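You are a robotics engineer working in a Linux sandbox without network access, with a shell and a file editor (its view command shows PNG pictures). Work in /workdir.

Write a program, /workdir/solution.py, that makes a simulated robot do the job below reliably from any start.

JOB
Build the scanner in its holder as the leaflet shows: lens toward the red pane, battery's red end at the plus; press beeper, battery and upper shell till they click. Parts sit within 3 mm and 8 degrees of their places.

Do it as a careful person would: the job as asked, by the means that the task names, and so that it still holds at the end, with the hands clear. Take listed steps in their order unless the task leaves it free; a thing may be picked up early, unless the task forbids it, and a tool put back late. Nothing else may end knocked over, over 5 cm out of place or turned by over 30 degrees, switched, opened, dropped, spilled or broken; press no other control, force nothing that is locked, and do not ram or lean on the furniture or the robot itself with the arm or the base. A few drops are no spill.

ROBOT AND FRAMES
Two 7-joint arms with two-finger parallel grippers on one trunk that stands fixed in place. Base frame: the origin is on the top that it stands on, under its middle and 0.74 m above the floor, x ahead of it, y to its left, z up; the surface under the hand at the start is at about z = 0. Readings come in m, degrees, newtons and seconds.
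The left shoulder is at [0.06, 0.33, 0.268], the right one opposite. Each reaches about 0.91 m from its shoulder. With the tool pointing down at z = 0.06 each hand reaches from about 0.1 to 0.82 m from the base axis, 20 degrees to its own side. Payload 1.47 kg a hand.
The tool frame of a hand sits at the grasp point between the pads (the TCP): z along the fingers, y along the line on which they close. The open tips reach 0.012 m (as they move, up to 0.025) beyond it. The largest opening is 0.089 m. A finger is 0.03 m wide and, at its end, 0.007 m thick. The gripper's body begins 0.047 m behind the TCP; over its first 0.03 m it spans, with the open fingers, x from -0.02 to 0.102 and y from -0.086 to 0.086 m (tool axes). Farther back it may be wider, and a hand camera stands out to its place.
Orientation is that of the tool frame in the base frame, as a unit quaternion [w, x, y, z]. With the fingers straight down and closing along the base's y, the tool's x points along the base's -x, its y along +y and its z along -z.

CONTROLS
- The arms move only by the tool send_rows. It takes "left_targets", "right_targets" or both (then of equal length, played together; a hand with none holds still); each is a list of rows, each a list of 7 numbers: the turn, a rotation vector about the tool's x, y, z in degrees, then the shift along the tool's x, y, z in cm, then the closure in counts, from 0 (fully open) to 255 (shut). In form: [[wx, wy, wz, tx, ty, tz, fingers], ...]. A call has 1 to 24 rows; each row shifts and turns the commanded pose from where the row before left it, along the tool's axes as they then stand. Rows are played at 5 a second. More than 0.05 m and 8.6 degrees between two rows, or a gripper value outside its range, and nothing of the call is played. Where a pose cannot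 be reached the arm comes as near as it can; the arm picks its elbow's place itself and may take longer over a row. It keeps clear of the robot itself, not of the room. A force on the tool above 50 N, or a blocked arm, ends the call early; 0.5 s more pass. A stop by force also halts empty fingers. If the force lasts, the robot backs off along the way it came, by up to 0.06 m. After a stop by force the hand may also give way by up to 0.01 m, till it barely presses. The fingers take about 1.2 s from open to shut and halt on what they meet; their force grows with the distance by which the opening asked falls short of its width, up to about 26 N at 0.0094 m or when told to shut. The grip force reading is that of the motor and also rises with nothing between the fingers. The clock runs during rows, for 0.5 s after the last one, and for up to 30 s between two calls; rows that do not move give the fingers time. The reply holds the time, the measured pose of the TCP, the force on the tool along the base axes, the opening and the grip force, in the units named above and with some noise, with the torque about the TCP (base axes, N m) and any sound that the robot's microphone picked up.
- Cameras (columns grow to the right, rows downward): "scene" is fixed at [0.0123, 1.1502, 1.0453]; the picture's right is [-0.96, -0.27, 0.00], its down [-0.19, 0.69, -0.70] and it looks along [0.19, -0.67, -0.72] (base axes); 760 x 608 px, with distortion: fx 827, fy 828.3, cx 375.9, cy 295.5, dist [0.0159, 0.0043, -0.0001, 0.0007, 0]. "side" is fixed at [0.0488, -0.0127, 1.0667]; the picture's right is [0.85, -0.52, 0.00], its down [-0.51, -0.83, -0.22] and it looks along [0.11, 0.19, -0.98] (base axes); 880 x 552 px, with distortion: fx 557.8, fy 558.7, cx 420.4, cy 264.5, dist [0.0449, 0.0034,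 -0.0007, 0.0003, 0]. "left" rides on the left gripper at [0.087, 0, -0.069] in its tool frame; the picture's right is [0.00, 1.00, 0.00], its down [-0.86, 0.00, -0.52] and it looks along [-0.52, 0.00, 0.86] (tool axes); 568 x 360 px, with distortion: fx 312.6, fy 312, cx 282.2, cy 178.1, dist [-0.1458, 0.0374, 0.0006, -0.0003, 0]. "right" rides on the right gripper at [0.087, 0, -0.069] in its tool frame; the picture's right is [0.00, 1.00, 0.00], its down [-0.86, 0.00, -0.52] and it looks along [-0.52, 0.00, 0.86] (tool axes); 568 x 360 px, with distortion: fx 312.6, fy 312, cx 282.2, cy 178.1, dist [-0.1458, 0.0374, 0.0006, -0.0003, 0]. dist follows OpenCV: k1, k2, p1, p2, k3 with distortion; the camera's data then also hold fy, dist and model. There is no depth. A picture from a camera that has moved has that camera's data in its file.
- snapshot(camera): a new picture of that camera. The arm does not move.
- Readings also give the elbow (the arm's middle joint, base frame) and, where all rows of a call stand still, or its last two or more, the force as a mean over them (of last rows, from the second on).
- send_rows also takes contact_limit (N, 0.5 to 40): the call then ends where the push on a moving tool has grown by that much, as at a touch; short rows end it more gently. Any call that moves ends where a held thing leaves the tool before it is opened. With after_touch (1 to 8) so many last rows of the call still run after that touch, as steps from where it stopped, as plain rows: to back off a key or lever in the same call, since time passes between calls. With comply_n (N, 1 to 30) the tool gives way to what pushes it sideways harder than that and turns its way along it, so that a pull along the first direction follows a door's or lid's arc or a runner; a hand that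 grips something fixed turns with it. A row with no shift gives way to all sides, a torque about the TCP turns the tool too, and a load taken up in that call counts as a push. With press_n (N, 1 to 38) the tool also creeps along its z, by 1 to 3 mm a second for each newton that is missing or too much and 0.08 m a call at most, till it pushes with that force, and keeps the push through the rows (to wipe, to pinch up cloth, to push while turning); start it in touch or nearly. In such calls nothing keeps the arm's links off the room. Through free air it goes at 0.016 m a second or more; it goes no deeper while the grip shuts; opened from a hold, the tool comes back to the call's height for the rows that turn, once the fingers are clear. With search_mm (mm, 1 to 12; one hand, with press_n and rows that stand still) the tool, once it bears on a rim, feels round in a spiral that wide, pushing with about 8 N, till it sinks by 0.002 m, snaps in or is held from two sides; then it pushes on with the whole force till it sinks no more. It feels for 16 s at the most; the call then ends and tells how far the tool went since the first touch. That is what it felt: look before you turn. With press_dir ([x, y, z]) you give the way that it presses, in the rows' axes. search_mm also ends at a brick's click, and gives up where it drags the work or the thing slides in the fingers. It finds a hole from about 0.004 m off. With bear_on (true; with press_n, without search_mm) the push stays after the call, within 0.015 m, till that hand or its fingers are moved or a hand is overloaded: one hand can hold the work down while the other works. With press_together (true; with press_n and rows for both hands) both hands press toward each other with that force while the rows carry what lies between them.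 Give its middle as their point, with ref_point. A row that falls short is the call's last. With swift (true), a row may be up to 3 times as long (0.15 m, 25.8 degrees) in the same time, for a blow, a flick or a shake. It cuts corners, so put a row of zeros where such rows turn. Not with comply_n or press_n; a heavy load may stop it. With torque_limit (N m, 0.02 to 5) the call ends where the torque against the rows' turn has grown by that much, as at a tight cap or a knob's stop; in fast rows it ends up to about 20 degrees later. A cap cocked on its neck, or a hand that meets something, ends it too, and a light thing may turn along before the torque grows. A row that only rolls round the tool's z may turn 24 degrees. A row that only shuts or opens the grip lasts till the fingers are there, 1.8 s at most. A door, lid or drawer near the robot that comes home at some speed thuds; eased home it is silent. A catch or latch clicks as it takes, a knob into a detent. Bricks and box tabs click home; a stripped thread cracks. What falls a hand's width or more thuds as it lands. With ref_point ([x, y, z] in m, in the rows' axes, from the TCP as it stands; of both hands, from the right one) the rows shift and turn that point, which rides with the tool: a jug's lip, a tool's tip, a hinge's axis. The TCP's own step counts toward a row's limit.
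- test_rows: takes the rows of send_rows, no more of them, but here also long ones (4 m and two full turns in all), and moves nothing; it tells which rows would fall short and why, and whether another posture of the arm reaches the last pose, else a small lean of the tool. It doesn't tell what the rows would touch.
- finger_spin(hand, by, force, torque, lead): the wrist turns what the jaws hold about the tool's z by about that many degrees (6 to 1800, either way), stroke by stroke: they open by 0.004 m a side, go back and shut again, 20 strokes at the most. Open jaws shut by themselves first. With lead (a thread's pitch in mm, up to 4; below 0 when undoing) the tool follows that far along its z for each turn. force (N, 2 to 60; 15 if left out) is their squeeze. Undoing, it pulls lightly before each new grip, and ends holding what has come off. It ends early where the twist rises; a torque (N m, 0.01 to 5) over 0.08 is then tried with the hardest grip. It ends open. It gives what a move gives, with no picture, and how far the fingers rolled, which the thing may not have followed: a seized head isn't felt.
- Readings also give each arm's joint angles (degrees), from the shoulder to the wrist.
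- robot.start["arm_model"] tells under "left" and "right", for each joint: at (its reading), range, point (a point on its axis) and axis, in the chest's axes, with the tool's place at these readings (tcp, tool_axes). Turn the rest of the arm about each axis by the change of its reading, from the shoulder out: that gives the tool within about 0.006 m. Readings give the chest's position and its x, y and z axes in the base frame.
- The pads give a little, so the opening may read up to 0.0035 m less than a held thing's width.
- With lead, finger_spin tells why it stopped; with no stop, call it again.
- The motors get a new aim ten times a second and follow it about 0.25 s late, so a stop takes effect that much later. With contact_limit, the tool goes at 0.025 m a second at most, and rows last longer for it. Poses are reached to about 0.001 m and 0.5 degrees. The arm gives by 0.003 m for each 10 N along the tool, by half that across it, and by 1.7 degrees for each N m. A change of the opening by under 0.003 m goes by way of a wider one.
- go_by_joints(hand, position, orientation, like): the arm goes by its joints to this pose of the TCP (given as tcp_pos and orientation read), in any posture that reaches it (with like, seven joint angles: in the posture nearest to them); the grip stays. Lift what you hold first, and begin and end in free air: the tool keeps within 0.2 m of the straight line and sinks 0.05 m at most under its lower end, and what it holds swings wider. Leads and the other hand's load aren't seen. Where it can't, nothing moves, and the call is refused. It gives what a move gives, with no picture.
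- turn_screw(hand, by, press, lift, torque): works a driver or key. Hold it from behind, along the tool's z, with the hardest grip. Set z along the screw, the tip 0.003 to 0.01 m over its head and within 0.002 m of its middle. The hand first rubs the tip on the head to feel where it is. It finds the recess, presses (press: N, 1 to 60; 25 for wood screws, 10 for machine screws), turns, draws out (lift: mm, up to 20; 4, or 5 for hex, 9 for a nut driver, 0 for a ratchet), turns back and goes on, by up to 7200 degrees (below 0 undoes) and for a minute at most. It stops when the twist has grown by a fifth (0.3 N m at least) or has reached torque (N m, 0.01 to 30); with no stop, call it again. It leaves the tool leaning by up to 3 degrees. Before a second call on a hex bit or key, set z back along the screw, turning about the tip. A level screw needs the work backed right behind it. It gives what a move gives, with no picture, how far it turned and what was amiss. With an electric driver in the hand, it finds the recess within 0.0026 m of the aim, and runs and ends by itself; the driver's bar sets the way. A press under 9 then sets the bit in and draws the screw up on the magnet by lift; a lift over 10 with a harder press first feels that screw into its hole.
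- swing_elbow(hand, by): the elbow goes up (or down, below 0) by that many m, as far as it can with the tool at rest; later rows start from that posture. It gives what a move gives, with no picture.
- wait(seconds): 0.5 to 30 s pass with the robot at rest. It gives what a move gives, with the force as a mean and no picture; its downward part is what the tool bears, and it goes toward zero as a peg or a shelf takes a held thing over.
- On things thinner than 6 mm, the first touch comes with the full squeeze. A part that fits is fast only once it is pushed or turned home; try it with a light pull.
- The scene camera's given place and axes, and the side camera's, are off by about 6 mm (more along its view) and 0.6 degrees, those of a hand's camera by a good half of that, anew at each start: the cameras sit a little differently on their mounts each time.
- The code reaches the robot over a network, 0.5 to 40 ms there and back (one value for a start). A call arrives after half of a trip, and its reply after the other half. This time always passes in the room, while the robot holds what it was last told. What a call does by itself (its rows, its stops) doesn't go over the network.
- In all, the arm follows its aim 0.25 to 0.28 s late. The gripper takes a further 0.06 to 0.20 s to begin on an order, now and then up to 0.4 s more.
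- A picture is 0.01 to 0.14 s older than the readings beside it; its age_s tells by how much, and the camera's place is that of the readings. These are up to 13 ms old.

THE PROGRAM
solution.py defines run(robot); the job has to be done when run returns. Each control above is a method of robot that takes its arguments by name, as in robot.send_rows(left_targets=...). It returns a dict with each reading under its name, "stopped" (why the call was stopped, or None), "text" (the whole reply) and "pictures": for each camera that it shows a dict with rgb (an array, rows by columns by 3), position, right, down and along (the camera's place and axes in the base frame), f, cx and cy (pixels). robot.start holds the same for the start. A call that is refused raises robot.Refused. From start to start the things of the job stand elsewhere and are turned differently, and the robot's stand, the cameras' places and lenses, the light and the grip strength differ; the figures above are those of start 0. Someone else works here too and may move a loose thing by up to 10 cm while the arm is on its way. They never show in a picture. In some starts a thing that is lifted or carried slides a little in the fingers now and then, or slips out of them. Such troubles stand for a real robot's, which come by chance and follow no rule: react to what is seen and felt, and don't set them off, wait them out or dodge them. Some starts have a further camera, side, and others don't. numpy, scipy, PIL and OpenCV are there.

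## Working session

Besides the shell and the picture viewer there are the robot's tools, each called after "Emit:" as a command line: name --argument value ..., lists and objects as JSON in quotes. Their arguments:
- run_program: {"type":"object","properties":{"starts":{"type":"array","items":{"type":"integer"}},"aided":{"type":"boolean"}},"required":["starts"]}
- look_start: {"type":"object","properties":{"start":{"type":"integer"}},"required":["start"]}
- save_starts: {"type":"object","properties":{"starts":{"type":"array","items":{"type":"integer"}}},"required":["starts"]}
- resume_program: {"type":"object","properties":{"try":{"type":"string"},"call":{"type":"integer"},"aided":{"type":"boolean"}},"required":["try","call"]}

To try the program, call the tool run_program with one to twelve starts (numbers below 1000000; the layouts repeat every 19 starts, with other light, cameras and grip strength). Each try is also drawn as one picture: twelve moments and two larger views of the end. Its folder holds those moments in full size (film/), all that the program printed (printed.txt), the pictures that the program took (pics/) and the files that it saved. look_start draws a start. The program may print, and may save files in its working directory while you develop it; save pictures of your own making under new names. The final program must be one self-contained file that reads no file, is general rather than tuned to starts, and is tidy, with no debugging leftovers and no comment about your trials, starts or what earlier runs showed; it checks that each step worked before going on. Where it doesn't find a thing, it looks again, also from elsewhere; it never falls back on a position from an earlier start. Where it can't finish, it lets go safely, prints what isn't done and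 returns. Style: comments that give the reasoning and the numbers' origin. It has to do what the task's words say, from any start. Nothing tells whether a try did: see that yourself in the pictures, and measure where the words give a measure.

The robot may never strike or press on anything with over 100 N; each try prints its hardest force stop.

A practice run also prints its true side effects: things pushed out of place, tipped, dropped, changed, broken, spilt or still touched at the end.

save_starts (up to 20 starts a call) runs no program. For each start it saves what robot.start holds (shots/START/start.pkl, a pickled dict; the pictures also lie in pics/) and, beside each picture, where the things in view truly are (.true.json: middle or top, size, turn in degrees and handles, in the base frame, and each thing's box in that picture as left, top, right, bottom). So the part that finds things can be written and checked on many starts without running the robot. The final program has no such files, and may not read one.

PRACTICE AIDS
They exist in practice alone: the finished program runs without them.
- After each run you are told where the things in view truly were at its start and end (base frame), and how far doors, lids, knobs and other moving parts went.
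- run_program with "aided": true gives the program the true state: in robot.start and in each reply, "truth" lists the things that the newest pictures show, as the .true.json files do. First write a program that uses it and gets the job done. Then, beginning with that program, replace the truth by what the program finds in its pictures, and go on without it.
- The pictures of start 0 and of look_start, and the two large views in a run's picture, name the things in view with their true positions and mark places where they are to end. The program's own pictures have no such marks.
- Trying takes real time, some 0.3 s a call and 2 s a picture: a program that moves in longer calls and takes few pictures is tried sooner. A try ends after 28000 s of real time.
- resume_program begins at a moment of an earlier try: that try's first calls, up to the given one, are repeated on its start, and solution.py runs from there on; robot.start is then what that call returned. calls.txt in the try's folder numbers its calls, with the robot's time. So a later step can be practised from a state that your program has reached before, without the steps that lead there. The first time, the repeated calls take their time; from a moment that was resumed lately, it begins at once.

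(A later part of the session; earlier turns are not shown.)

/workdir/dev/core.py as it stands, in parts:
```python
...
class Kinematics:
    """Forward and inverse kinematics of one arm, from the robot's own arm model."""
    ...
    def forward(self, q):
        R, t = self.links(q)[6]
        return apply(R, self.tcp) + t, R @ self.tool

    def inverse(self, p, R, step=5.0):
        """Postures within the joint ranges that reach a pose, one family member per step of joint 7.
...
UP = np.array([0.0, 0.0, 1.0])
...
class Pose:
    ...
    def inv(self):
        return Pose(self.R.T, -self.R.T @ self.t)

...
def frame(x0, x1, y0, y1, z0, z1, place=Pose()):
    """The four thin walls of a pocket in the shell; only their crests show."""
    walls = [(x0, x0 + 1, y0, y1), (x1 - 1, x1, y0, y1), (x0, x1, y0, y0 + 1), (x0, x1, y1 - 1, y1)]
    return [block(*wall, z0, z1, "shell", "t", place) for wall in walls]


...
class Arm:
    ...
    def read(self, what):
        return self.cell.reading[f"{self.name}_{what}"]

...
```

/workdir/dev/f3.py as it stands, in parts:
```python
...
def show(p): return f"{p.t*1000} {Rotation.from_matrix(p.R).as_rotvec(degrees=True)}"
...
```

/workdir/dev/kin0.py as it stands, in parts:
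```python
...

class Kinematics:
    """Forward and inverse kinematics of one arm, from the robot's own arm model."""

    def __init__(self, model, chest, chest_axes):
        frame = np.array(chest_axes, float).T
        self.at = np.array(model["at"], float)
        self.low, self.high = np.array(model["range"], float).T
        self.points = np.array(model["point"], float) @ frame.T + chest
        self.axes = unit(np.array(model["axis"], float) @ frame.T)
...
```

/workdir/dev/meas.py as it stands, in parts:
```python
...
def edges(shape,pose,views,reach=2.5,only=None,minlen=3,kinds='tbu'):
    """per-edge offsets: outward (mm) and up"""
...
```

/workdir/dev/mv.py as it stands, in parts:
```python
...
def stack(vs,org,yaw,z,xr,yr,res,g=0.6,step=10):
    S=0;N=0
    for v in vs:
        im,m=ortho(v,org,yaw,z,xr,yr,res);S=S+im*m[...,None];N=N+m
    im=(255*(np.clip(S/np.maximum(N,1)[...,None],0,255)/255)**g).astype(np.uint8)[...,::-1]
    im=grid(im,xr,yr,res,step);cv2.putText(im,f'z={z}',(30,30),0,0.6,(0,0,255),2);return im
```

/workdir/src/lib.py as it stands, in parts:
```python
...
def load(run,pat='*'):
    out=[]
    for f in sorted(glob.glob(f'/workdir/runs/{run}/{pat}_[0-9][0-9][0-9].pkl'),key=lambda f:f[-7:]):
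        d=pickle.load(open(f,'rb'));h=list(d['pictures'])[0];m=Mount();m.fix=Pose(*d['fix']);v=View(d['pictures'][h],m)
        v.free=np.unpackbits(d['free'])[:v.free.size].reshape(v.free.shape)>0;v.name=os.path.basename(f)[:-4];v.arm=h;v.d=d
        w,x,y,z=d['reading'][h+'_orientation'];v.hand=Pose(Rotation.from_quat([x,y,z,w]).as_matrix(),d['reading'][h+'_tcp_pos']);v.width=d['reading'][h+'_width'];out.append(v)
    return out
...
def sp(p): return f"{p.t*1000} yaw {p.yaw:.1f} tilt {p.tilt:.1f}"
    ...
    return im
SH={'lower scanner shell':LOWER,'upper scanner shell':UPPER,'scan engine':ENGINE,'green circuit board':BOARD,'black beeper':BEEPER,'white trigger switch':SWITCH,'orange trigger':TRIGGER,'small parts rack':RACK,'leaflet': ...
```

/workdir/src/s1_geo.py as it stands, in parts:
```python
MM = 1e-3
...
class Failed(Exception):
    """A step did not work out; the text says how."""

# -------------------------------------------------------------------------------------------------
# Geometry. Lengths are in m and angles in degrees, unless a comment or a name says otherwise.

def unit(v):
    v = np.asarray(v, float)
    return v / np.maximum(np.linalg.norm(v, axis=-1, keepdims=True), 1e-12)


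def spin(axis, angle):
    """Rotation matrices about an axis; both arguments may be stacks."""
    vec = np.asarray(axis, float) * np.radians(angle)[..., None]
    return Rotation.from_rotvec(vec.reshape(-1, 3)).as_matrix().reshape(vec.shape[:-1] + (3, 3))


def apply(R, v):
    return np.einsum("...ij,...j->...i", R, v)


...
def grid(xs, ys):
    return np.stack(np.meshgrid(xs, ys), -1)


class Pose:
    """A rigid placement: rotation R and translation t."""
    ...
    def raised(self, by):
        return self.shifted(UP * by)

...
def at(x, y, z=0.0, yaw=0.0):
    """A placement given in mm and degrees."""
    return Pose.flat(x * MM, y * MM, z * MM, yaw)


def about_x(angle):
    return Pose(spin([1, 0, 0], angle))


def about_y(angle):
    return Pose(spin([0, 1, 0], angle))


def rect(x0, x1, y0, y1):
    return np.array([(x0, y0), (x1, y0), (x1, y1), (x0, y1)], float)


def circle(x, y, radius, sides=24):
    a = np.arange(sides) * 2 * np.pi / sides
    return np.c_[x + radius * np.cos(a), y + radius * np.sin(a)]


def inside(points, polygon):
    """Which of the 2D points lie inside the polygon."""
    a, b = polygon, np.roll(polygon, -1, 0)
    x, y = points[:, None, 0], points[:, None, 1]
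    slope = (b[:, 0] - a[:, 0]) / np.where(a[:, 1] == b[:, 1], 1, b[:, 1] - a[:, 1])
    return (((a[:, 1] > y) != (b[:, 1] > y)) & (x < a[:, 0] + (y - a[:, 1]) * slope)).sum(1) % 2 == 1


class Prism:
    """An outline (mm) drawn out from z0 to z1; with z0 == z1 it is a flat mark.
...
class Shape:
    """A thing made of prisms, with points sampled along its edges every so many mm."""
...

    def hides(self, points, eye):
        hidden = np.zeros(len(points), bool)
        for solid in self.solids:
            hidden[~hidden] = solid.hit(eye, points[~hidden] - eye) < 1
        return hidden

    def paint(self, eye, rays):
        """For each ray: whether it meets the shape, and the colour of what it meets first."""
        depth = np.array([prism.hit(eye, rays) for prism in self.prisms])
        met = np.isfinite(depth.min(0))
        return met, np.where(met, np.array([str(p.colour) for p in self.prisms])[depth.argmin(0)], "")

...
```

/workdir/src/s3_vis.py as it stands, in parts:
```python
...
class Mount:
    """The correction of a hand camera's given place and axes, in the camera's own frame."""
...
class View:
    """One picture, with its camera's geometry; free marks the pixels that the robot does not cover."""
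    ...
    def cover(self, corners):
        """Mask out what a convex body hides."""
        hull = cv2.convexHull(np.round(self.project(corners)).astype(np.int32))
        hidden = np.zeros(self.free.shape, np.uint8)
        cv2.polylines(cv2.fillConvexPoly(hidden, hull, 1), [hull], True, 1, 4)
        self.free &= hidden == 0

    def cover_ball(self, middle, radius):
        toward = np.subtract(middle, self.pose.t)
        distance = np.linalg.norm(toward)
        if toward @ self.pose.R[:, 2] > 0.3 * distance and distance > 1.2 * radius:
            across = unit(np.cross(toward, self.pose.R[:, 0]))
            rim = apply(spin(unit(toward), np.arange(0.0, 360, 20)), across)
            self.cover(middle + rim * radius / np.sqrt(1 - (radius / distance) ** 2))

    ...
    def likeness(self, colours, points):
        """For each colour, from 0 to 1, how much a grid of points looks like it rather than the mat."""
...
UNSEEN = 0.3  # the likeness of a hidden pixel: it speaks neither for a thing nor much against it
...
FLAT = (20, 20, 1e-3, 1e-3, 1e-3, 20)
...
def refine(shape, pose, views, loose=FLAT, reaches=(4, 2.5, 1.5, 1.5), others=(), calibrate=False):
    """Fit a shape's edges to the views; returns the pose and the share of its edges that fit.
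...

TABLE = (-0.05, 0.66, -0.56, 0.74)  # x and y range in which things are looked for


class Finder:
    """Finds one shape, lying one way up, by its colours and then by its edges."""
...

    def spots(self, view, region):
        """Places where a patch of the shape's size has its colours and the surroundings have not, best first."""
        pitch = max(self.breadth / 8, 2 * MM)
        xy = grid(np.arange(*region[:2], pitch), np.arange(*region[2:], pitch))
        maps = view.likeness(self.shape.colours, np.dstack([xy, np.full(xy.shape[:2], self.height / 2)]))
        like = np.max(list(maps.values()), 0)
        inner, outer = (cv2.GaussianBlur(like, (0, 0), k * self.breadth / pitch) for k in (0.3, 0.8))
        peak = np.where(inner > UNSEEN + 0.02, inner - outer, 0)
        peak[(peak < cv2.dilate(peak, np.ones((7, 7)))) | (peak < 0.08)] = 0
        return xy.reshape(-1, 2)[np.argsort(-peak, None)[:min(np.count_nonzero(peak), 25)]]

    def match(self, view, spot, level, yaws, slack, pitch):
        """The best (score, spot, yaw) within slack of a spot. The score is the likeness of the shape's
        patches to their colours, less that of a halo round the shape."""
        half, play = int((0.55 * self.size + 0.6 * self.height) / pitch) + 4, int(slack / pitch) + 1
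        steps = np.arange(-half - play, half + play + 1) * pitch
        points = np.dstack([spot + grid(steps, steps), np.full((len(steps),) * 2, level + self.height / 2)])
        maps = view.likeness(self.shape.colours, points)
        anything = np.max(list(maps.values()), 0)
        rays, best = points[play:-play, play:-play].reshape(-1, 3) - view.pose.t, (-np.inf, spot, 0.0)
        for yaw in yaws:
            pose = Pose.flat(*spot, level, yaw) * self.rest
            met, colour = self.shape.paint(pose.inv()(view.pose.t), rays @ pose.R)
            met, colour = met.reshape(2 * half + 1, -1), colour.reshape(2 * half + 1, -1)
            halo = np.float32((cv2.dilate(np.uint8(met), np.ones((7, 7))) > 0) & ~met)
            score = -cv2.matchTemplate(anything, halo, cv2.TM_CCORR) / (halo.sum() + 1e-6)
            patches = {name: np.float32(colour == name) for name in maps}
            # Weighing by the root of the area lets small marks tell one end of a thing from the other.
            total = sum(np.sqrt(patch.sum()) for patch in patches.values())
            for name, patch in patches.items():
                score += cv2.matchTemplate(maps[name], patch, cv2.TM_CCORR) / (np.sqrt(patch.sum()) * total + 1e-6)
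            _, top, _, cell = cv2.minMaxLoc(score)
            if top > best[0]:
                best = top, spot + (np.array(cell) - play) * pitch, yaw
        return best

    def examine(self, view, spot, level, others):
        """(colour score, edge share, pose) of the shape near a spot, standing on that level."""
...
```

```bash
cd /workdir/src; rm -f s3_vis_old.txt; cp s2_things.py old_s2.txt
cat > s2_things.py <<'EOF'


# -------------------------------------------------------------------------------------------------
# The things. Sizes are in mm, measured in the hand cameras' pictures. Each thing's frame lies under
# the middle of its bounding box; the holder shares the frame of the shell that it takes.

class Part(Shape):
    """A part of the scanner.

    seat: its place in the lower shell's frame. grip: where the middle between the fingertips goes,
    with the fingers closing along its y. width: what they meet there (mm). period: the turn that
    leaves the part looking the same. in_rack: where the rack keeps it. press: where to press it
    (mm) if it has to click.
    """

    def __init__(self, name, prisms, seat, grip, width, period=360, in_rack=None, press=()):
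        super().__init__(prisms)
        self.name, self.seat, self.grip, self.width = name, seat, grip, width * MM
        self.period, self.in_rack, self.press = period, in_rack, np.array(press) * MM

    def twins(self, pose):
        """All poses in which the part looks as it does in this one."""
        return [pose * at(0, 0, 0, turn) for turn in range(0, 360, self.period)]


def block(x0, x1, y0, y1, z0, z1, colour, edges="tbu", place=Pose()):
    return Prism(rect(x0, x1, y0, y1), z0, z1, colour, edges, place)


def mark(outline, z, colour, place=Pose(), edges="t"):
    return Prism(outline, z, z, colour, edges, place)


def pocket(x0, x1, y0, y1, z0, z1, place=Pose()):
    """The four thin walls of a pocket in the shell; only their crests show."""
    walls = [(x0, x0 + 1, y0, y1), (x1 - 1, x1, y0, y1), (x0, x1, y0, y0 + 1), (x0, x1, y1 - 1, y1)]
    return [block(*wall, z0, z1, "shell", "t", place) for wall in walls]


OUTLINE = [(-38.3, 87.5), (-42.5, 85.1), (-52.2, 48.4), (-49.1, 43.2), (-7.7, 32.8), (2.0, 26.2), (2.0, -68.4),
           (-2.8, -75.8), (-2.8, -83.3), (1.2, -87.4), (39.2, -87.4), (43.2, -83.1), (43.2, -75.6), (38.0, -68.1),
           (38.0, 16.8), (47.2, 31.0), (51.8, 47.8), (50.8, 58.3), (42.3, 66.9)]
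BEVELLED = [(-37.6, 85.6), (-41.1, 83.9), (-50.4, 48.6), (-48.0, 44.6), (-7.1, 34.3), (3.6, 27.0), (3.6, -68.8),
            (-1.2, -76.2), (-1.2, -82.6), (1.9, -85.9), (38.4, -85.9), (41.6, -82.5), (41.6, -76.0),
            (36.4, -68.5), (36.4, 17.3), (45.7, 31.6), (50.2, 48.0), (49.3, 57.6), (41.5, 65.4)]
LOWER_WALLS = [
    [(-50.3, 54.7), (-52, 48.3), (-48.9, 43.2), (-7.5, 32.7), (2.1, 26.3), (2.1, 21.2), (4.3, 21.2), (4.3, 27.5),
     (-6.7, 34.9), (-47.1, 45.1), (-49.4, 48.9), (-48, 54.1)],
    [(2.2, 4), (2.1, -68.3), (-2.8, -75.9), (-2.8, -83.3), (1.3, -87.5), (10.5, -87.5), (10.5, -85), (2, -85),
     (-0.5, -82.4), (-0.5, -76.6), (4.4, -69), (4.5, 4)],
    [(29.7, -87.4), (39.2, -87.4), (43.1, -83.2), (43.1, -75.8), (37.9, -68.2), (37.9, 16.7), (47.3, 31.3),
     (51.8, 47.6), (50.8, 58.2), (42.6, 66.5), (24, 71.2), (23.4, 69), (41.3, 64.5), (48.6, 57.2), (49.5, 47.4),
     (45.3, 32.4), (35.6, 17.2), (35.6, -69), (40.6, -76.4), (40.6, -82.1), (38.1, -84.9), (29.7, -84.9)],
    [(15.4, 74.2), (-37.6, 87.6), (-42.2, 84.9), (-43.8, 78.8), (-41.5, 78.2), (-40.2, 83.4), (-37.4, 85),
     (14.8, 71.8)]]
HEAD = at(0, 0, 0, -15)  # the scanner's head is bent against its handle
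PLATE_TOP, RACK_TOP = 12.0, 8.0  # of the holder and the rack
FLOOR, RIM = 4.8, 16.6  # of the lower shell

LOWER = Part(
    "lower shell",
    [Prism(OUTLINE, 2.3, FLOOR, "shell", "b"), Prism(BEVELLED, 0, 2.3, "shell", ""),
     mark(rect(12, 28, -16.5, -5.5), FLOOR + 0.1, "plus")]
    + pocket(-52.1, -25.4, 38.4, 66.1, FLOOR, 12.8, HEAD) + pocket(12.7, 27.4, 2.7, 22.4, FLOOR, 11.7)
    + [Prism(wall, FLOOR, RIM, "shell", "t") for wall in LOWER_WALLS]
    # The battery's two contacts, then the five tongues that guide the upper shell.
    + [block(15, 25, y - 0.6, y + 0.6, FLOOR, 20.5, None, "t") for y in (-3.2, -71.5)]
    + [block(-40.5, -31.5, y - 1, y + 1, FLOOR, 22, "shell", "", HEAD) for y in (34, 70)]
    + [block(31.5, 33.5, 44.5, 54, FLOOR, 22, "shell", "", HEAD)]
    + [block(x - 1, x + 1, -66, -57, FLOOR, 22, "shell", "") for x in (6.5, 33.5)],
    seat=Pose(), grip=at(20, -25, 5, 90), width=36)

# The seated parts stand 9 to 11 mm over the shell's rim, so the fingertips take their top 8 mm.
# Grips are set off sideways where the 30 mm wide fingers would land on a neighbour, and the three
# plates are held by their ends because no finger fits in beside their faces.
# The engine's lens sits in its black front, which looks along -x and so toward the pane.
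ENGINE = Part(
    "scan engine",
    [block(-10.3, 10.3, -10.75, 10.75, 0, 22, "metal"), mark(rect(-10.3, -3.7, -9.5, 9.5), 22.1, "black"),
     mark(rect(-9.5, 9.5, -9.5, 9.5), 0.1, "black", at(-10.3, 0, 11) * about_y(-90), "")],
    seat=HEAD * at(-38.78, 52.27, FLOOR), grip=at(0, 0, 14, 90), width=20.6)
PANE = Part(
    "red pane", [block(-14.9, 14.9, -1.9, 1.9, 0, 23, "ruby")],
    seat=HEAD * at(-57.5, 52.27, FLOOR, 90), grip=at(0, 4, 15, 90), width=30, period=180,
    in_rack=at(-24.6, -45, RACK_TOP))
LENS = Part(
    "lamp lens", [block(-6.9, 6.9, -1.9, 1.9, 0, 23, "lime")],
    seat=HEAD * at(0.15, 70.1, FLOOR), grip=at(0, 0, 15, 90), width=14, period=180, in_rack=at(-24.6, 0, RACK_TOP))
BOARD = Part(
    "circuit board",
    [block(-25.6, 25.6, -12.6, 12.6, 0, 1.6, "green", "t")]
    + [mark(circle(x, y, 2.4), 1.7, None) for x, y in ((-20.7, -6.0), (20.45, 3.9))]
    + [mark(rect(*chip), 2.4, None)
       for chip in ((-23.6, -18.5, 1.4, 8.7), (18.9, 23.1, -9.7, -4.4), (1.8, 9, 7.8, 11.1))]
    + [Prism(circle(9, -2, 8), 1.6, 6, None, "t"), mark(circle(9, -2, 6.3), 6.1, "green"),
       block(-15.5, -1.8, -7.7, 7.7, 1.6, 17, "metal", "tu")],
    seat=HEAD * at(3.78, 52.3, 8.8), grip=at(-8.65, -3, 10, 90), width=13.7)
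BEEPER = Part(
    "beeper", [Prism(circle(0, 0, 5.45), 0, 16, "black"), mark(circle(0, 0, 1.75, 12), 16.1, None)],
    seat=BOARD.seat * at(9, -2, 1.6), grip=at(7, -0.4, 10.5, -3), width=11, period=30, press=[(7, 0, 16)])
SWITCH = Part(
    "trigger switch", [block(-4.5, 4.5, -7, 7, 0, 21, "white")],
    seat=at(20, 12.56, FLOOR), grip=at(0, 3, 14, 90), width=9, period=180)
TRIGGER = Part(
    "trigger",
    [Prism([(8.4, -10.8), (8.4, 10.8), (4.5, 10.8), (4.5, 7.3), (-4.4, 7.3), (-5.6, 1.1), (-8.7, -6.1), (-8.3, -7.3),
            (4.5, -7.3), (4.5, -10.8)], 0, 22, "orange")],
    seat=at(0.45, 12.56, FLOOR), grip=at(-2, 0, 14), width=21.6)
# The battery's red end and the shell's plus both lie toward +y.
BATTERY = Part(
    "battery",
    [Prism(circle(0, 0, 9), y0, y1, colour, place=at(0, 0, 9) * about_x(-90))
     for y0, y1, colour in ((-32.5, 20, "blue"), (20, 32.5, "red"))],
    seat=at(20.04, -37.2, 7.6), grip=at(0, 0, 6, 90), width=18, in_rack=at(30.7, 0, RACK_TOP), press=[(0, 0, 18)])
CONTACT = Part(
    "contact plate",
    [block(-11.9, 11.9, -1.9, 1.9, 0, 23, "steel")] + [block(x, x + 5, -2, 2, 1, 23.1, "gold", "") for x in (-8, 3)],
    seat=at(20.08, -82.2, FLOOR), grip=at(0, -4, 15, 90), width=24, period=180, in_rack=at(-24.6, 45, RACK_TOP))
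UPPER = Part(
    "upper shell",
    [Prism(OUTLINE, 0, 15.5, "shell", "tb"), Prism(BEVELLED, 15.5, 17, "shell", ""),
     mark(rect(-22, 22, -9, 9), 17.1, "label", at(0.4, 54.2, 0, -15))]
    + [mark(rect(9.2, 31.3, -10.9 - 8 * k, -7.9 - 8 * k), 17.1, "shell") for k in range(7)],
    seat=at(0, 0, 16.7), grip=at(20, -13, 5, 90), width=36,
    press=[(18, 15, 17), (-25, 60, 17), (28, 48, 17), (20, -62, 17)])

# In the leaflet's order.
PARTS = [LOWER, ENGINE, PANE, LENS, BOARD, BEEPER, SWITCH, TRIGGER, BATTERY, CONTACT, UPPER]

HOLDER = Shape(
    [block(-71.6, 71.5, -102.8, 106.2, 0, PLATE_TOP, "steel", ""), mark(OUTLINE, PLATE_TOP + 0.01, "yellow")]
    + [Prism(circle(x, y, 5, 8), PLATE_TOP, PLATE_TOP + 11, None, "")
       for x, y in ((-47, 85), (-13.5, 87), (-28, 34.5), (54, 37.5), (-2.5, -61), (44, -61), (6.5, -91), (34.7, -91))])
RACK = Shape(
    [block(-55, 55, -70, 70, 0, RACK_TOP, "wood", "t")]
    + [block(x, x + 4, -28, 28, RACK_TOP, 13, "wood", "t") for x in (16.9, 40.6)]
    + [block(-24.6 + side * half - 3, -24.6 + side * half + 3, y - 4.5, y + 4.5, RACK_TOP, 16, "wood", "")
       for y, half in ((-45, 14.9), (0, 6.9), (45, 11.9)) for side in (1, -1)])
# The empty rack looks nearly the same from both ends; with its parts it does not.
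FULL_RACK = Shape(RACK.prisms + [prism for part in (BATTERY, PANE, LENS) for prism in part.placed(part.in_rack)])

# The leaflet is a leaning sheet; its frame lies under the middle of its lower edge. Only its lowest
# strip counts for colour, since the rest is full of print.
LEAFLET_WIDTH, LEAFLET_HEIGHT, LEAFLET_SLOPE = 420.0, 265.0, 60.0
LEAFLET = Shape([mark(rect(-210, 210, 0, 306), -0.1, None, about_x(LEAFLET_SLOPE)),
                 mark(rect(-210, 210, 0, 70), 0, "paper", about_x(LEAFLET_SLOPE), "")], spacing=5)
EOF
python3 - <<'EOF'
s=open('s1_geo.py').read()
s=s.replace('''    def hides(self, points, eye):''','''    def placed(self, pose):
        return [Prism(p.v / MM, p.z0 / MM, p.z1 / MM, p.colour, p.edges, pose * p.place) for p in self.prisms]

    def hides(self, points, eye):''')
open('s1_geo.py','w').write(s)
k=open('../dev/kin0.py').read();k=k[k.index('class Kinematics'):]
open('s5_kin.py','w').write('''

# -------------------------------------------------------------------------------------------------
# The arms

'''+k)
s=open('lib.py').read()
s=s.replace("'blue battery':BATTERY}","'blue battery':BATTERY}\nNAME={v:k for k,v in SH.items()}")
open('lib.py','w').write(s)
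EOF
python3 -c "
from lib import *
print(sp(BEEPER.seat), sp(HEAD*at(12.78,50.3,10.4)))"; grep -n "heard" -r /workdir/runs/*/printed.txt | awk -F'heard' '{print $2}' | sort | uniq -c; tail -30 /workdir/runs/018_start6/printed.txt | cut -c1-200 | head -24
```

```text
[25.36 45.28 10.4 ] yaw -15.0 tilt 0.0 [25.36 45.28 10.4 ] yaw -15.0 tilt 0.0
      3 : snap']
   0 [1.  0.2] [ 0.51 -0.24  0.87] yaw 0.0 tilt 0.2 [0.87] [ 0.51 -0.24  0.87]
[('lower scanne', [0.306, 0.249, 0.041], 0), ('red scanner ', [0.371, 0.292, 0.046], 0), ('green lamp l', [0.374, 0.231, 0.047], 0), ('charging con', [0.223, 0.229, 0.047], 0), ('orange trigg', [0.319
TRIAL 2 (-1.5, -2.0) 408.4
   0 [-1.6 -2. ] [-0.53 -1.14  6.13] yaw 0.0 tilt 0.1 [6.13 0.93] [-0.39 -0.66  0.93]
[('lower scanne', [0.305, 0.252, 0.038], 0), ('red scanner ', [0.37, 0.294, 0.044], 0), ('green lamp l', [0.373, 0.233, 0.044], 0), ('charging con', [0.222, 0.232, 0.044], 0), ('orange trigg', [0.317,
TRIAL 3 (0, -0.5) 415.7
   0 [ 0.  -0.6] [ 0.57 -0.74  1.53] yaw 0.1 tilt 0.2 [1.53 1.19] [ 0.61 -0.38  1.19]
[('lower scanne', [0.305, 0.25, 0.04], 1), ('red scanner ', [0.37, 0.293, 0.046], 1), ('green lamp l', [0.373, 0.232, 0.046], 1), ('charging con', [0.223, 0.23, 0.046], 1), ('orange trigg', [0.318, 0.
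TRIAL 4 (-0.3, -1) 423.3
   0 [-0.4 -1. ] [ 0.27 -0.68  1.05] yaw -0.4 tilt 0.4 [1.05] [ 0.27 -0.68  1.05]
press 10 True [ 0.15 -0.88  0.93] yaw -0.3 tilt 0.3 [-0.9, -0.3, 1.6] 0.0359
press 20 True [ 0.33 -0.18  0.91] yaw -0.4 tilt 0.3 [-0.4, 0.3, 0.8] 0.0359
press 30 False [ 0.19  0.72 -0.83] yaw -0.2 tilt 0.5 [-9.9, 2.2, 27.7] 0.0359
{'name': 'upper scanner shell', 'centre': [0.306, 0.25, 0.038], 'size': [0.104, 0.175, 0.017], 'yaw': -90.0, 'tilt': 0, 'foot_top_z': [0.029, 0.046]}
{'name': 'upper scanner shell', 'centre': [0.306, 0.25, 0.038], 'size': [0.104, 0.175, 0.017], 'yaw': -90.0, 'tilt': 0, 'foot_top_z': [0.029, 0.046]}
press 18 15 4 True [ 0.08 -0.12  1.1 ] [-0.3, 0.4, 0.8]
press 18 15 15 True [ 0.58 -0.62  1.1 ] [-1.0, -0.5, 1.4]
press 18 15 30 True [ 0.58 -0.82  0.8 ] [-0.6, 1.5, 4.5]
press -25 60 4 True [0.2  0.75 1.  ] [-1.0, 0.1, 0.6]
press -25 60 15 True [-0.1   0.15  0.9 ] [-1.0, 1.4, 1.9]
press -25 60 30 True [0.2  0.65 0.5 ] [-3.6, 0.2, 6.2]
   call 351 send_rows stopped in row 2 (left hand): the held thing left the tool; the commanded pose is now the measured one []
press 28 48 4 True [0.56 0.03 1.1 ] [0.2, -0.3, 1.0]
press 28 48 15 True [ 0.56 -0.07  0.8 ] [-0.9, 1.3, 2.9]
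```

```bash
cd /workdir/src
python3 - <<'EOF'
s=open('s3_vis.py').read()
a=s.index('    def spots(self, view, region):');b=s.index('    def match(self')
s=s[:a]+'''    def spots(self, view, region):
        """Places where a patch of the shape's size has its colours and the surroundings have not, and how clearly."""
        pitch = max(self.breadth / 8, 2 * MM)
        xy = grid(np.arange(*region[:2], pitch), np.arange(*region[2:], pitch))
        points = np.dstack([xy, np.full(xy.shape[:2], self.height / 2)])
        like = np.max(list(view.likeness(self.shape.colours, points).values()), 0)
        inner, outer = (cv2.GaussianBlur(like, (0, 0), k * self.breadth / pitch) for k in (0.3, 0.8))
        peak = np.where(inner > UNSEEN + 0.02, inner - outer, 0)
        found = (peak >= cv2.dilate(peak, np.ones((7, 7)))) & (peak > 0.08)
        return points[found], peak[found]

'''+s[b:]
s=s.replace('''TABLE = (-0.05, 0.66, -0.56, 0.74)  # x and y range in which things are looked for


''','')
open('s3_vis.py','w').write(s)
EOF
cat > s4_table.py <<'EOF'


TABLE = (-0.05, 0.66, -0.56, 0.74)  # x and y range in which things are looked for
WALL = 0.72  # x of the wall behind the table
# A sighting's merit is its colour score plus its share of fitting edges. The right thing gets 1.1
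# to 1.8, a wrong one mostly less than 1.
SURE, LIKELY = 1.5, 0.9


class Relief:
    """The heights of things over the table in cells of 1 mm, widened by a margin (mm)."""

    CORNER = np.array([-0.3, -0.9])

    def __init__(self, things, margin):
        heights = np.zeros((1900, 1200), np.float32)
        solids = [pose(solid.corners) for shape, pose in things for solid in shape.solids]
        for corners in sorted(solids, key=lambda c: c[:, 2].max()):
            cells, half = self.cells(corners), len(corners) // 2
            upright = abs(cells[half:] - cells[:half]).max() <= 1
            cv2.fillPoly(heights, [cells[half:] if upright else cv2.convexHull(cells)], corners[:, 2].max())
        self.heights = cv2.dilate(heights, cv2.getStructuringElement(cv2.MORPH_ELLIPSE, (2 * margin + 1,) * 2))

    def cells(self, points):
        return np.clip(np.round((points[..., :2] - self.CORNER) / MM), 0, (1199, 1899)).astype(np.int32)

    def gap(self, points):
        """How far the lowest of these points is above what lies under it."""
        cells = self.cells(points)
        return (points[..., 2] - self.heights[cells[..., 1], cells[..., 0]]).min()


class Table:
    """Where things are, as far as the pictures have shown."""

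    def __init__(self):
        self.places = {}

    def others(self, but=None, near=None):
        return [(shape, pose) for shape, pose in self.places.items() if shape is not but
                and (near is None or np.linalg.norm(pose(shape.corners) - near, axis=1).min() < 0.1)]

    def floor(self, spot):
        """The height of what a loose thing at this spot stands on."""
        for shape, top in ((HOLDER, PLATE_TOP), (RACK, RACK_TOP)):
            if shape in self.places and inside(self.places[shape].inv()([(*spot[:2], 0)]), shape.prisms[0].v)[0]:
                return top * MM
        return 0.0

    def distance(self, points):
        """How far points are from the leaflet and from the wall behind the table."""
        if LEAFLET not in self.places:
            # Until it is found, it may stand anywhere in the far half of the table.
            gap = np.maximum(0.38 - points[..., 0], points[..., 2] - LEAFLET_HEIGHT * MM)
        else:
            x, y, z = np.moveaxis(self.places[LEAFLET].inv()(points), -1, 0)
            slope = np.radians(LEAFLET_SLOPE)
            across = np.maximum(z * np.cos(slope) - y * np.sin(slope), z - LEAFLET_HEIGHT * MM)
            beside = abs(x) - LEAFLET_WIDTH * MM / 2
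            gap = np.where((across > 0) & (beside > 0), np.hypot(across, beside), np.maximum(across, beside))
        return np.minimum(gap, WALL - points[..., 0])

    def explains(self, view, points, but):
        """Which of the points show a known thing in this view, give or take 4 mm."""
        rays = (points[:, None] + np.c_[circle(0, 0, 4 * MM, 4), np.zeros(4)]).reshape(-1, 3) - view.pose.t
        met = np.zeros(len(rays), bool)
        for shape, pose in self.others():
            if shape not in but and len(rays):
                met |= shape.paint(pose.inv()(view.pose.t), rays @ pose.R)[0]
        return met.reshape(-1, 4).any(1)

    def sight(self, finders, views, on=(), tries=10):
        """The best (merit, pose) of a thing in the views, apart from where known things are.

        on: known things on which it may lie.
        """
        shape, leads = finders[0].shape, []
        for view in views:
            for finder in finders:
                points, peaks = finder.spots(view, TABLE)
                new = ~self.explains(view, points, (shape, *on))
                leads += [(peak, finder, view, point[:2]) for point, peak in zip(points[new], peaks[new])]
        best = 0.0, None
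        for _, finder, view, spot in sorted(leads, key=lambda lead: -lead[0])[:tries * len(finders)]:
            score, share, pose = finder.examine(view, spot, self.floor(spot) if on else 0.0, ())
            middle = pose(shape.corners.mean(0))[None]
            if score + share > best[0] and not self.explains(view, middle, (shape, *on))[0]:
                best = score + share, pose
            if best[0] > SURE:
                break
        return best

    def track(self, shape, expected, view):
        """(edge share, pose) of a thing seen from close by, at or near its expected pose.

        Edges alone keep hold of things that mirror or are partly out of view; the colours catch a
        thing that is shifted or faces another way.
        """
        finder, others = Finder(shape, Pose(expected.R)), self.others(shape, expected.t)
        pose, share = refine(shape, expected, [view], FLAT, (6, 4, 2.5, 1.5), others)
        *spot, level = pose.t - spin(UP, (pose * finder.rest.inv()).yaw) @ finder.rest.t
        score = finder.match(view, np.array(spot), level, [(pose * finder.rest.inv()).yaw], 0, finder.pitch)[0]
        score2, share2, pose2 = finder.examine(view, np.array(spot), level, others)
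        note(f"      track {score:.2f}/{share:.2f} {sp(pose)} | {score2:.2f}/{share2:.2f} {sp(pose2)}")
        return (share2, pose2) if score2 + share2 > score + share + 0.03 and share2 > share - 0.1 else (share, pose)
EOF
cat > s6_arm.py <<'EOF'


FINGERS_DOWN = np.diag([-1.0, 1.0, -1.0])
# The gripper, measured: its opening (mm) at each closure, and how far the tips then reach beyond
# the TCP, from touching the table.
COUNTS = (250, 225, 210, 190, 170, 150, 100, 0)
OPENINGS = (1.7, 10.4, 15.9, 22.7, 29.8, 36.8, 54.0, 88.8)
TIP_REACH = (24.7, 25.0, 25.2, 25.3, 25.1, 24.6, 22.5, 12.5)
OPEN, SHUT = 0.0888, 255
TRAVEL_HEIGHT = 0.125  # of the TCP: a held part then clears the finished scanner by 4 cm
# Balls that wrap the gripper: x, y, z in the tool frame and radius. The last three stand for the
# camera, its bracket and the box opposite it.
HAND_BALLS = np.array([(0, 0, -0.20, 0.042), (0, 0, -0.155, 0.042), (0, 0.02, -0.11, 0.04),
                       (0, -0.02, -0.11, 0.04), (0, 0.03, -0.07, 0.026), (0, -0.03, -0.07, 0.026),
                       (0.09, 0, -0.078, 0.024), (0.058, 0, -0.11, 0.02), (-0.052, 0, -0.11, 0.028)])
# The same for the robot's own stand at the base origin: foot, bracket and the pole that leans back.
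STAND_BALLS = np.array([(0, 0, 0.02, 0.045), (0, 0, 0.06, 0.04)]
                       + [(x, 0, 0.095, 0.028) for x in (0.035, 0, -0.04, -0.07)]
                       + [(-0.01 - 0.2 * (z - 0.1), 0, z, 0.018) for z in np.arange(0.13, 0.9, 0.03)])
STILL = np.zeros(6)


class Dropped(Failed):
    """The held part has left the fingers."""


def tip_reach(width):
    return float(np.interp(width / MM, OPENINGS, TIP_REACH)) * MM


def hand_pose(position, heading, lean=0.0):
    """Fingers down with the camera's side toward heading; lean swings the camera up and over."""
    return Pose(spin(UP, heading - 180) @ spin([0, 1, 0], lean) @ FINGERS_DOWN, position)


def finger_boxes(width):
    """(low, high) corners, in the tool frame, of boxes that wrap both fingers: pad, rib and linkage."""
    tip = tip_reach(width) / MM
    spans = [(15.5, 0, 7.5, 0, 45), (15, 0, 14, 15, 50), (20, 2, 24, 32, 70), (20, 10, 50, 47, 70)]
    return [(np.array([(-x, y0, tip - z1), (x, y1, tip - z0)]) * MM + (0, width / 2, 0)) * (1, side, 1)
            for x, y0, y1, z0, z1 in spans for side in (1, -1)]


def box_points(box, counts):
    return np.stack(np.meshgrid(*map(np.linspace, *box, counts)), -1).reshape(-1, 3)


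def hand_gap(relief, pose, width):
    """How far fingers and gripper stay above the things on the table."""
    fingers = np.vstack([box_points(box, (17, 6, 8)) for box in finger_boxes(width)])
    bottoms = [pose(ball[:3]) + ball[3] * np.c_[circle(0, 0, 0.6, 8), np.full(8, -1.0)] for ball in HAND_BALLS]
    return relief.gap(np.vstack([pose(fingers), *bottoms]))


class Arm:
    """One arm. rest is its posture while the other works; load is the part in its fingers."""

    def __init__(self, cell, name):
        start = cell.reading
        self.cell, self.name, self.mount = cell, name, Mount()
        self.kin = kin = Kinematics(start["arm_model"][name], np.array(start["chest position"]), start["chest axes"])
        self.side = np.sign(kin.shoulder[1])
        self.closure, self.rest, self.load = 0, self.q, None
        self.hand_in_camera = View(start["pictures"][name], self.mount).given.inv() * self.pose
        S, E, W, a = kin.shoulder, kin.points[3], kin.points[4], kin.axes
        upper, fore = unit(kin.points[2] - S), a[4] * np.sign(a[4] @ (E - W))
        # (link, middle, radius) of the balls that wrap the arm, sized from the pictures:
        # 0-5 column and shoulder, 6-10 upper arm and elbow, 11-14 forearm, 15-17 wrist.
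        self.balls = [(0, S - UP * d, 0.05) for d in (0.07, 0.12, 0.17, 0.22)]
        self.balls += [(0, S + a[1] * d, 0.055) for d in (-0.045, 0.045)]
        self.balls += [(1, S + upper * d, 0.05) for d in (0.08, 0.15, 0.22)]
        self.balls += [(2, E + a[3] * d, 0.055) for d in (-0.04, 0.04)]
        self.balls += [(4, W + fore * d, 0.05) for d in (0.28, 0.21, 0.14, 0.07)]
        self.balls += [(5, W + a[5] * d, 0.045) for d in (-0.025, 0.025)]
        self.balls += [(6, kin.tcp - kin.tool[:, 2] * 0.25, 0.045)]

    def read(self, what):
        return self.cell.reading[f"{self.name}_{what}"]

    @property
    def q(self):
        return np.array(self.read("joint angles"), float)

    @property
    def pose(self):
        w, x, y, z = self.read("orientation")
        return Pose(Rotation.from_quat([x, y, z, w]).as_matrix(), self.read("tcp_pos"))

    @property
    def width(self):
        return self.read("width")

    @property
    def other(self):
        return next(arm for arm in self.cell.arms if arm is not self)

    # Planning

    def body(self, q, width=OPEN):
        """Middles and radii of the balls round arm (0-17), hand (18-26) and fingers (27-30)."""
        links = self.kin.links(q)
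        arm = [apply(links[k][0], c) + links[k][1] for k, c, _ in self.balls]
        fingers = [(0, s * (width / 2 + out), z, r) for out, z, r in ((0.017, -0.04, 0.024), (0.0, 0.005, 0.018))
                   for s in (1, -1)]
        hand = np.vstack([HAND_BALLS, fingers])
        R, t = links[6]
        tool = [apply(R, self.kin.tool @ c + self.kin.tcp) + t for c in hand[:, :3]]
        return np.stack(arm + tool, -2), np.r_[[r for _, _, r in self.balls], hand[:, 3]]

    def clearance(self, q, width):
        """The least gap to the room, the stand, the resting other arm and itself, for each posture."""
        c, r = self.body(q, width)
        other, other_radii = self.other.body(self.other.rest)

        def gap(own, middles, radii):
            return np.linalg.norm(c[:, own, None] - middles, axis=-1) - r[own, None] - radii

        # The robot refuses to come nearer to itself than 38 mm (other arm) and 24 mm (own column) by
        # these balls, as test_rows shows; to the camera and the fingers it allows a little less.
        moving, wrist, hand = slice(6, None), slice(15, None), slice(18, None)
        spared = np.r_[np.zeros(24), np.full(3, 0.018), np.full(4, 0.008)]
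        gaps = [gap(moving, other, other_radii + 0.038) + spared[moving, None],
                gap(moving, STAND_BALLS[:, :3], STAND_BALLS[:, 3]),
                gap(wrist, c[:, None, :8], r[:8] + 0.024) + spared[wrist, None],
                gap(hand, c[:, None, 11:13], r[11:13]),
                c[:, 6:18, 2] - r[6:18] - 0.03,
                c[:, 18:27, 2] - r[18:27] - 0.004,
                self.cell.table.distance(c[:, moving]) - r[moving]]
        return np.min([g.reshape(len(c), -1).min(1) for g in gaps], 0)

    def strain(self, q):
        """How poor a posture is for straight moves: near a joint's end, or near a singular one."""
        spare = np.minimum(q - self.kin.low, self.kin.high - q)
        cost = (np.clip(1 - spare / (30, 30, 30, 14, 20, 20, 30), 0, 1) ** 2).sum(1) * 6
        cost += 6 * np.clip(1 - abs(q[:, 5]) / 28, 0, 1) ** 2 + 3 * np.clip(1 - q[:, 3] / 45, 0, 1) ** 2
        return cost + (q[:, 2] / 70) ** 2  # a swung elbow is kept for places that need it

    def postures(self, pose, width):
        """The clear postures for a pose and their costs."""
        q = self.kin.inverse(pose.t, pose.R)
        q = q[(abs(q[:, 2]) < 120) & (abs(q[:, 5]) > 10)]
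        if not len(q):
            return q, np.zeros(0)
        room = self.clearance(q, width)
        cost = self.strain(q) + 2 * np.clip(1 - room / 0.03, 0, 1) ** 2
        return q[room > 0.004], cost[room > 0.004]

    def plan(self, poses, width=OPEN):
        """The cost and the first posture of the best way through poses that follow each other closely."""
        q, cost = self.postures(poses[-1], width)
        for pose in poses[-2::-1]:
            if len(q):
                before, own = self.postures(pose, width)
                jump = abs(before[:, None] - q).max(2)
                q, cost = before, own + np.where(jump < 50, cost + (jump / 50) ** 2, np.inf).min(1)
        if not np.isfinite(cost).any():
            return np.inf, None
        return cost.min() / len(poses), q[cost.argmin()]

    def is_clear(self, a, b):
        """Whether the straight way between two postures keeps off everything."""
        q = np.linspace(a, b, int(abs(b - a).max() / 4) + 3)
        room, height = self.clearance(q, self.width), self.kin.forward(q)[0][:, 2]
        # Ends that are tight themselves may be left and reached as tightly.
        inward = np.minimum(np.linalg.norm(q - a, axis=1), np.linalg.norm(q - b, axis=1))
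        need = np.minimum(min(room[0], room[-1]) - 0.003 + inward * 0.0005, 0.02)
        return bool(np.all(room >= need) and height.min() >= min(height[0], height[-1], TRAVEL_HEIGHT) - 0.012)

    def route(self, goal):
        """Postures that lead to the goal: straight if that is clear, else by random detours."""
        start = self.q
        if self.is_clear(start, goal):
            return [goal]
        spread = np.maximum(abs(goal - start) * 0.3, (25, 20, 15, 25, 20, 25, 30))
        vias = (start + goal) / 2 + self.cell.random.normal(size=(400, 7)) * spread
        vias = vias[np.all((vias > self.kin.low + 5) & (vias < self.kin.high - 5), 1)]
        vias = vias[(self.clearance(vias, self.width) > 0.03) & (self.kin.forward(vias)[0][:, 2] > TRAVEL_HEIGHT)]
        vias = sorted(vias, key=lambda v: np.linalg.norm(v - start) + np.linalg.norm(v - goal))
        outward, inward = [], []
        for via in vias[:150]:
            out, back = self.is_clear(start, via), self.is_clear(via, goal)
            if out and back:
                return [via, goal]
            outward += [via] * out
            inward += [via] * back
        for a in outward[:12]:
            for b in inward[:12]:
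                if self.is_clear(a, b):
                    return [a, b, goal]
        raise Failed(f"the {self.name} arm finds no clear way")

    # Moving

    def call(self, control, **arguments):
        """Send a control; returns why it stopped early, if it did."""
        stopped = self.cell.call(control, **arguments)["stopped"] or ""
        if self.load and "left the tool" in stopped:
            self.cell.call("wait", seconds=1.5)  # the fingers close if they really are empty
        if self.load and self.width < 2.5 * MM:
            part, self.load = self.load.part, None
            raise Dropped(f"the {part.name} slipped out of the fingers")
        return stopped

    def go_by_joints(self, q, pose=None):
        """One joint move, split where the tool would swing wide, so the robot takes it as planned."""
        way = self.kin.forward(np.linspace(self.q, q, 9))[0]
        if np.linalg.norm(way - np.linspace(way[0], way[-1], 9), axis=1).max() > 0.15:
            self.go_by_joints((self.q + q) / 2)
            return self.go_by_joints(q, pose)
        pose = pose or Pose(*self.kin.forward(q)[::-1])
        x, y, z, w = Rotation.from_matrix(pose.R).as_quat()
        try:
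            self.call("go_by_joints", hand=self.name, position=pose.t.tolist(), orientation=[w, x, y, z],
                      like=q.tolist())
        except self.cell.robot.Refused as refusal:
            note("      REFUSED", self.q, q, str(refusal)[:150])
            # Rows can trace the same way; only the elbow is then left to the robot.
            for p, R in zip(*self.kin.forward(np.linspace(self.q, q, int(abs(q - self.q).max() / 25) + 2)[1:-1])):
                self.move(Pose(R, p), step=0.04, settle=0)
            self.move(pose, step=0.04)
        if self.pose.gap(pose)[0] > 0.01:
            raise Failed(f"the {self.name} arm was stopped on its way")

    def travel(self, pose, q=None):
        """Go to a pose in free air, with the other arm out of the way."""
        if q is None:
            q = self.plan([pose], self.width)[1]
        if q is None:
            raise Failed(f"the {self.name} arm cannot get there")
        self.other.park()
        self.rise()
        for via in self.route(q)[:-1]:
            self.go_by_joints(via)
        self.go_by_joints(q, pose)

    def park(self):
        if not self.is_parked():
            self.rise()
            for via in self.route(self.rest):
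                self.go_by_joints(via)
            self.rest = self.q

    def is_parked(self):
        return abs(self.q - self.rest).max() < 10

    def rise(self, height=TRAVEL_HEIGHT):
        if self.pose.t[2] < height - 0.01:
            self.move(self.pose.raised(height - self.pose.t[2]), settle=0)

    def send(self, rows, **options):
        return self.call("send_rows", **{self.name + "_targets": [[*map(float, row), self.closure] for row in rows]},
                         **options)

    def rows_to(self, start, target, step, most=23):
        """Equal rows along the straight way between two poses."""
        distance, angle = start.gap(target)
        count = int(np.clip(np.ceil(max(distance / step, angle / 7)), 1, most))
        turn = Rotation.from_matrix(start.R.T @ target.R).as_rotvec() / count
        shift = start.R.T @ (target.t - start.t) / count
        return [np.r_[np.degrees(turn), 100 * Rotation.from_rotvec(-k * turn).apply(shift)] for k in range(count)]

    def move(self, target, step=0.025, settle=1):
        """A straight move in free air; settle adds still rows so the arm has arrived on return."""
        for _ in range(3):
            stopped = self.send(self.rows_to(self.pose, target, step) + [STILL] * settle)
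            # Leaving a part that was only pressed can count as losing it, which ends the call.
            if "left the tool" not in stopped:
                break
        if self.pose.gap(target)[0] > 0.01:
            raise Failed(f"the {self.name} arm was stopped on its way")

    def align(self, target):
        """Move, then correct once: the joints' friction leaves up to 1 mm after each move."""
        self.move(target)
        if self.pose.gap(target)[0] > 0.6 * MM:
            self.move(Pose(target.R, (self.pose.t + target.t) / 2))

    def feel(self, target, limit, step=0.0015):
        """Move gently toward a target; tells whether something stopped the hand by that force."""
        return "force" in self.send(self.rows_to(self.pose, target, step), contact_limit=limit)

    def push(self, force):
        """Push straight down till that force is met. The arm gives by 0.3 mm a newton on the way."""
        return self.feel(self.pose.raised(-(4 + 0.35 * force) * MM), force, step=0.001 if force > 14 else 0.0015)

    def set_fingers(self, closure):
        self.closure = int(round(closure))
        self.send([STILL] * 2)

    def open_to(self, width):
        self.load = None
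        self.set_fingers(np.interp(width / MM, OPENINGS, COUNTS))

    def look(self):
        """A picture from the hand's camera, with the robot itself masked out."""
        view = View(self.cell.call("snapshot", camera=self.name)["pictures"][self.name], self.mount)
        view.hand = view.given * self.hand_in_camera
        for box in finger_boxes(self.width):
            view.cover(view.hand(box_points(box, (2, 2, 2))))
        balls = [STAND_BALLS] + [np.c_[arm.body(arm.q)][:18 if arm is self else None] for arm in self.cell.arms]
        for *middle, radius in np.vstack(balls):
            view.cover_ball(middle, radius + 0.004)
        return view


class Cell:
    """The robot with its newest readings, and its table."""

    def __init__(self, robot):
        self.robot, self.reading, self.clicks = robot, dict(robot.start), 0
        self.random = np.random.default_rng(0)
        self.table = Table()
        self.arms = [Arm(self, "left"), Arm(self, "right")]
        # The flanges that hold the arms to the table; they would pass for dark or metal parts.
        flanges = [Prism(circle(*arm.kin.shoulder[:2] / MM, 64), 0, 15) for arm in self.arms]
        self.table.places[Shape(flanges + [Prism(circle(0, 0, 50), 0, 15)], spacing=50)] = Pose()

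    def call(self, control, **arguments):
        reply = getattr(self.robot, control)(**arguments)
        self.reading.update(reply)
        self.clicks += any("heard" in line and ("snap" in line or "click" in line) for line in reply["text"].split("\n"))
        return reply
EOF
```

```text
(no output)
```

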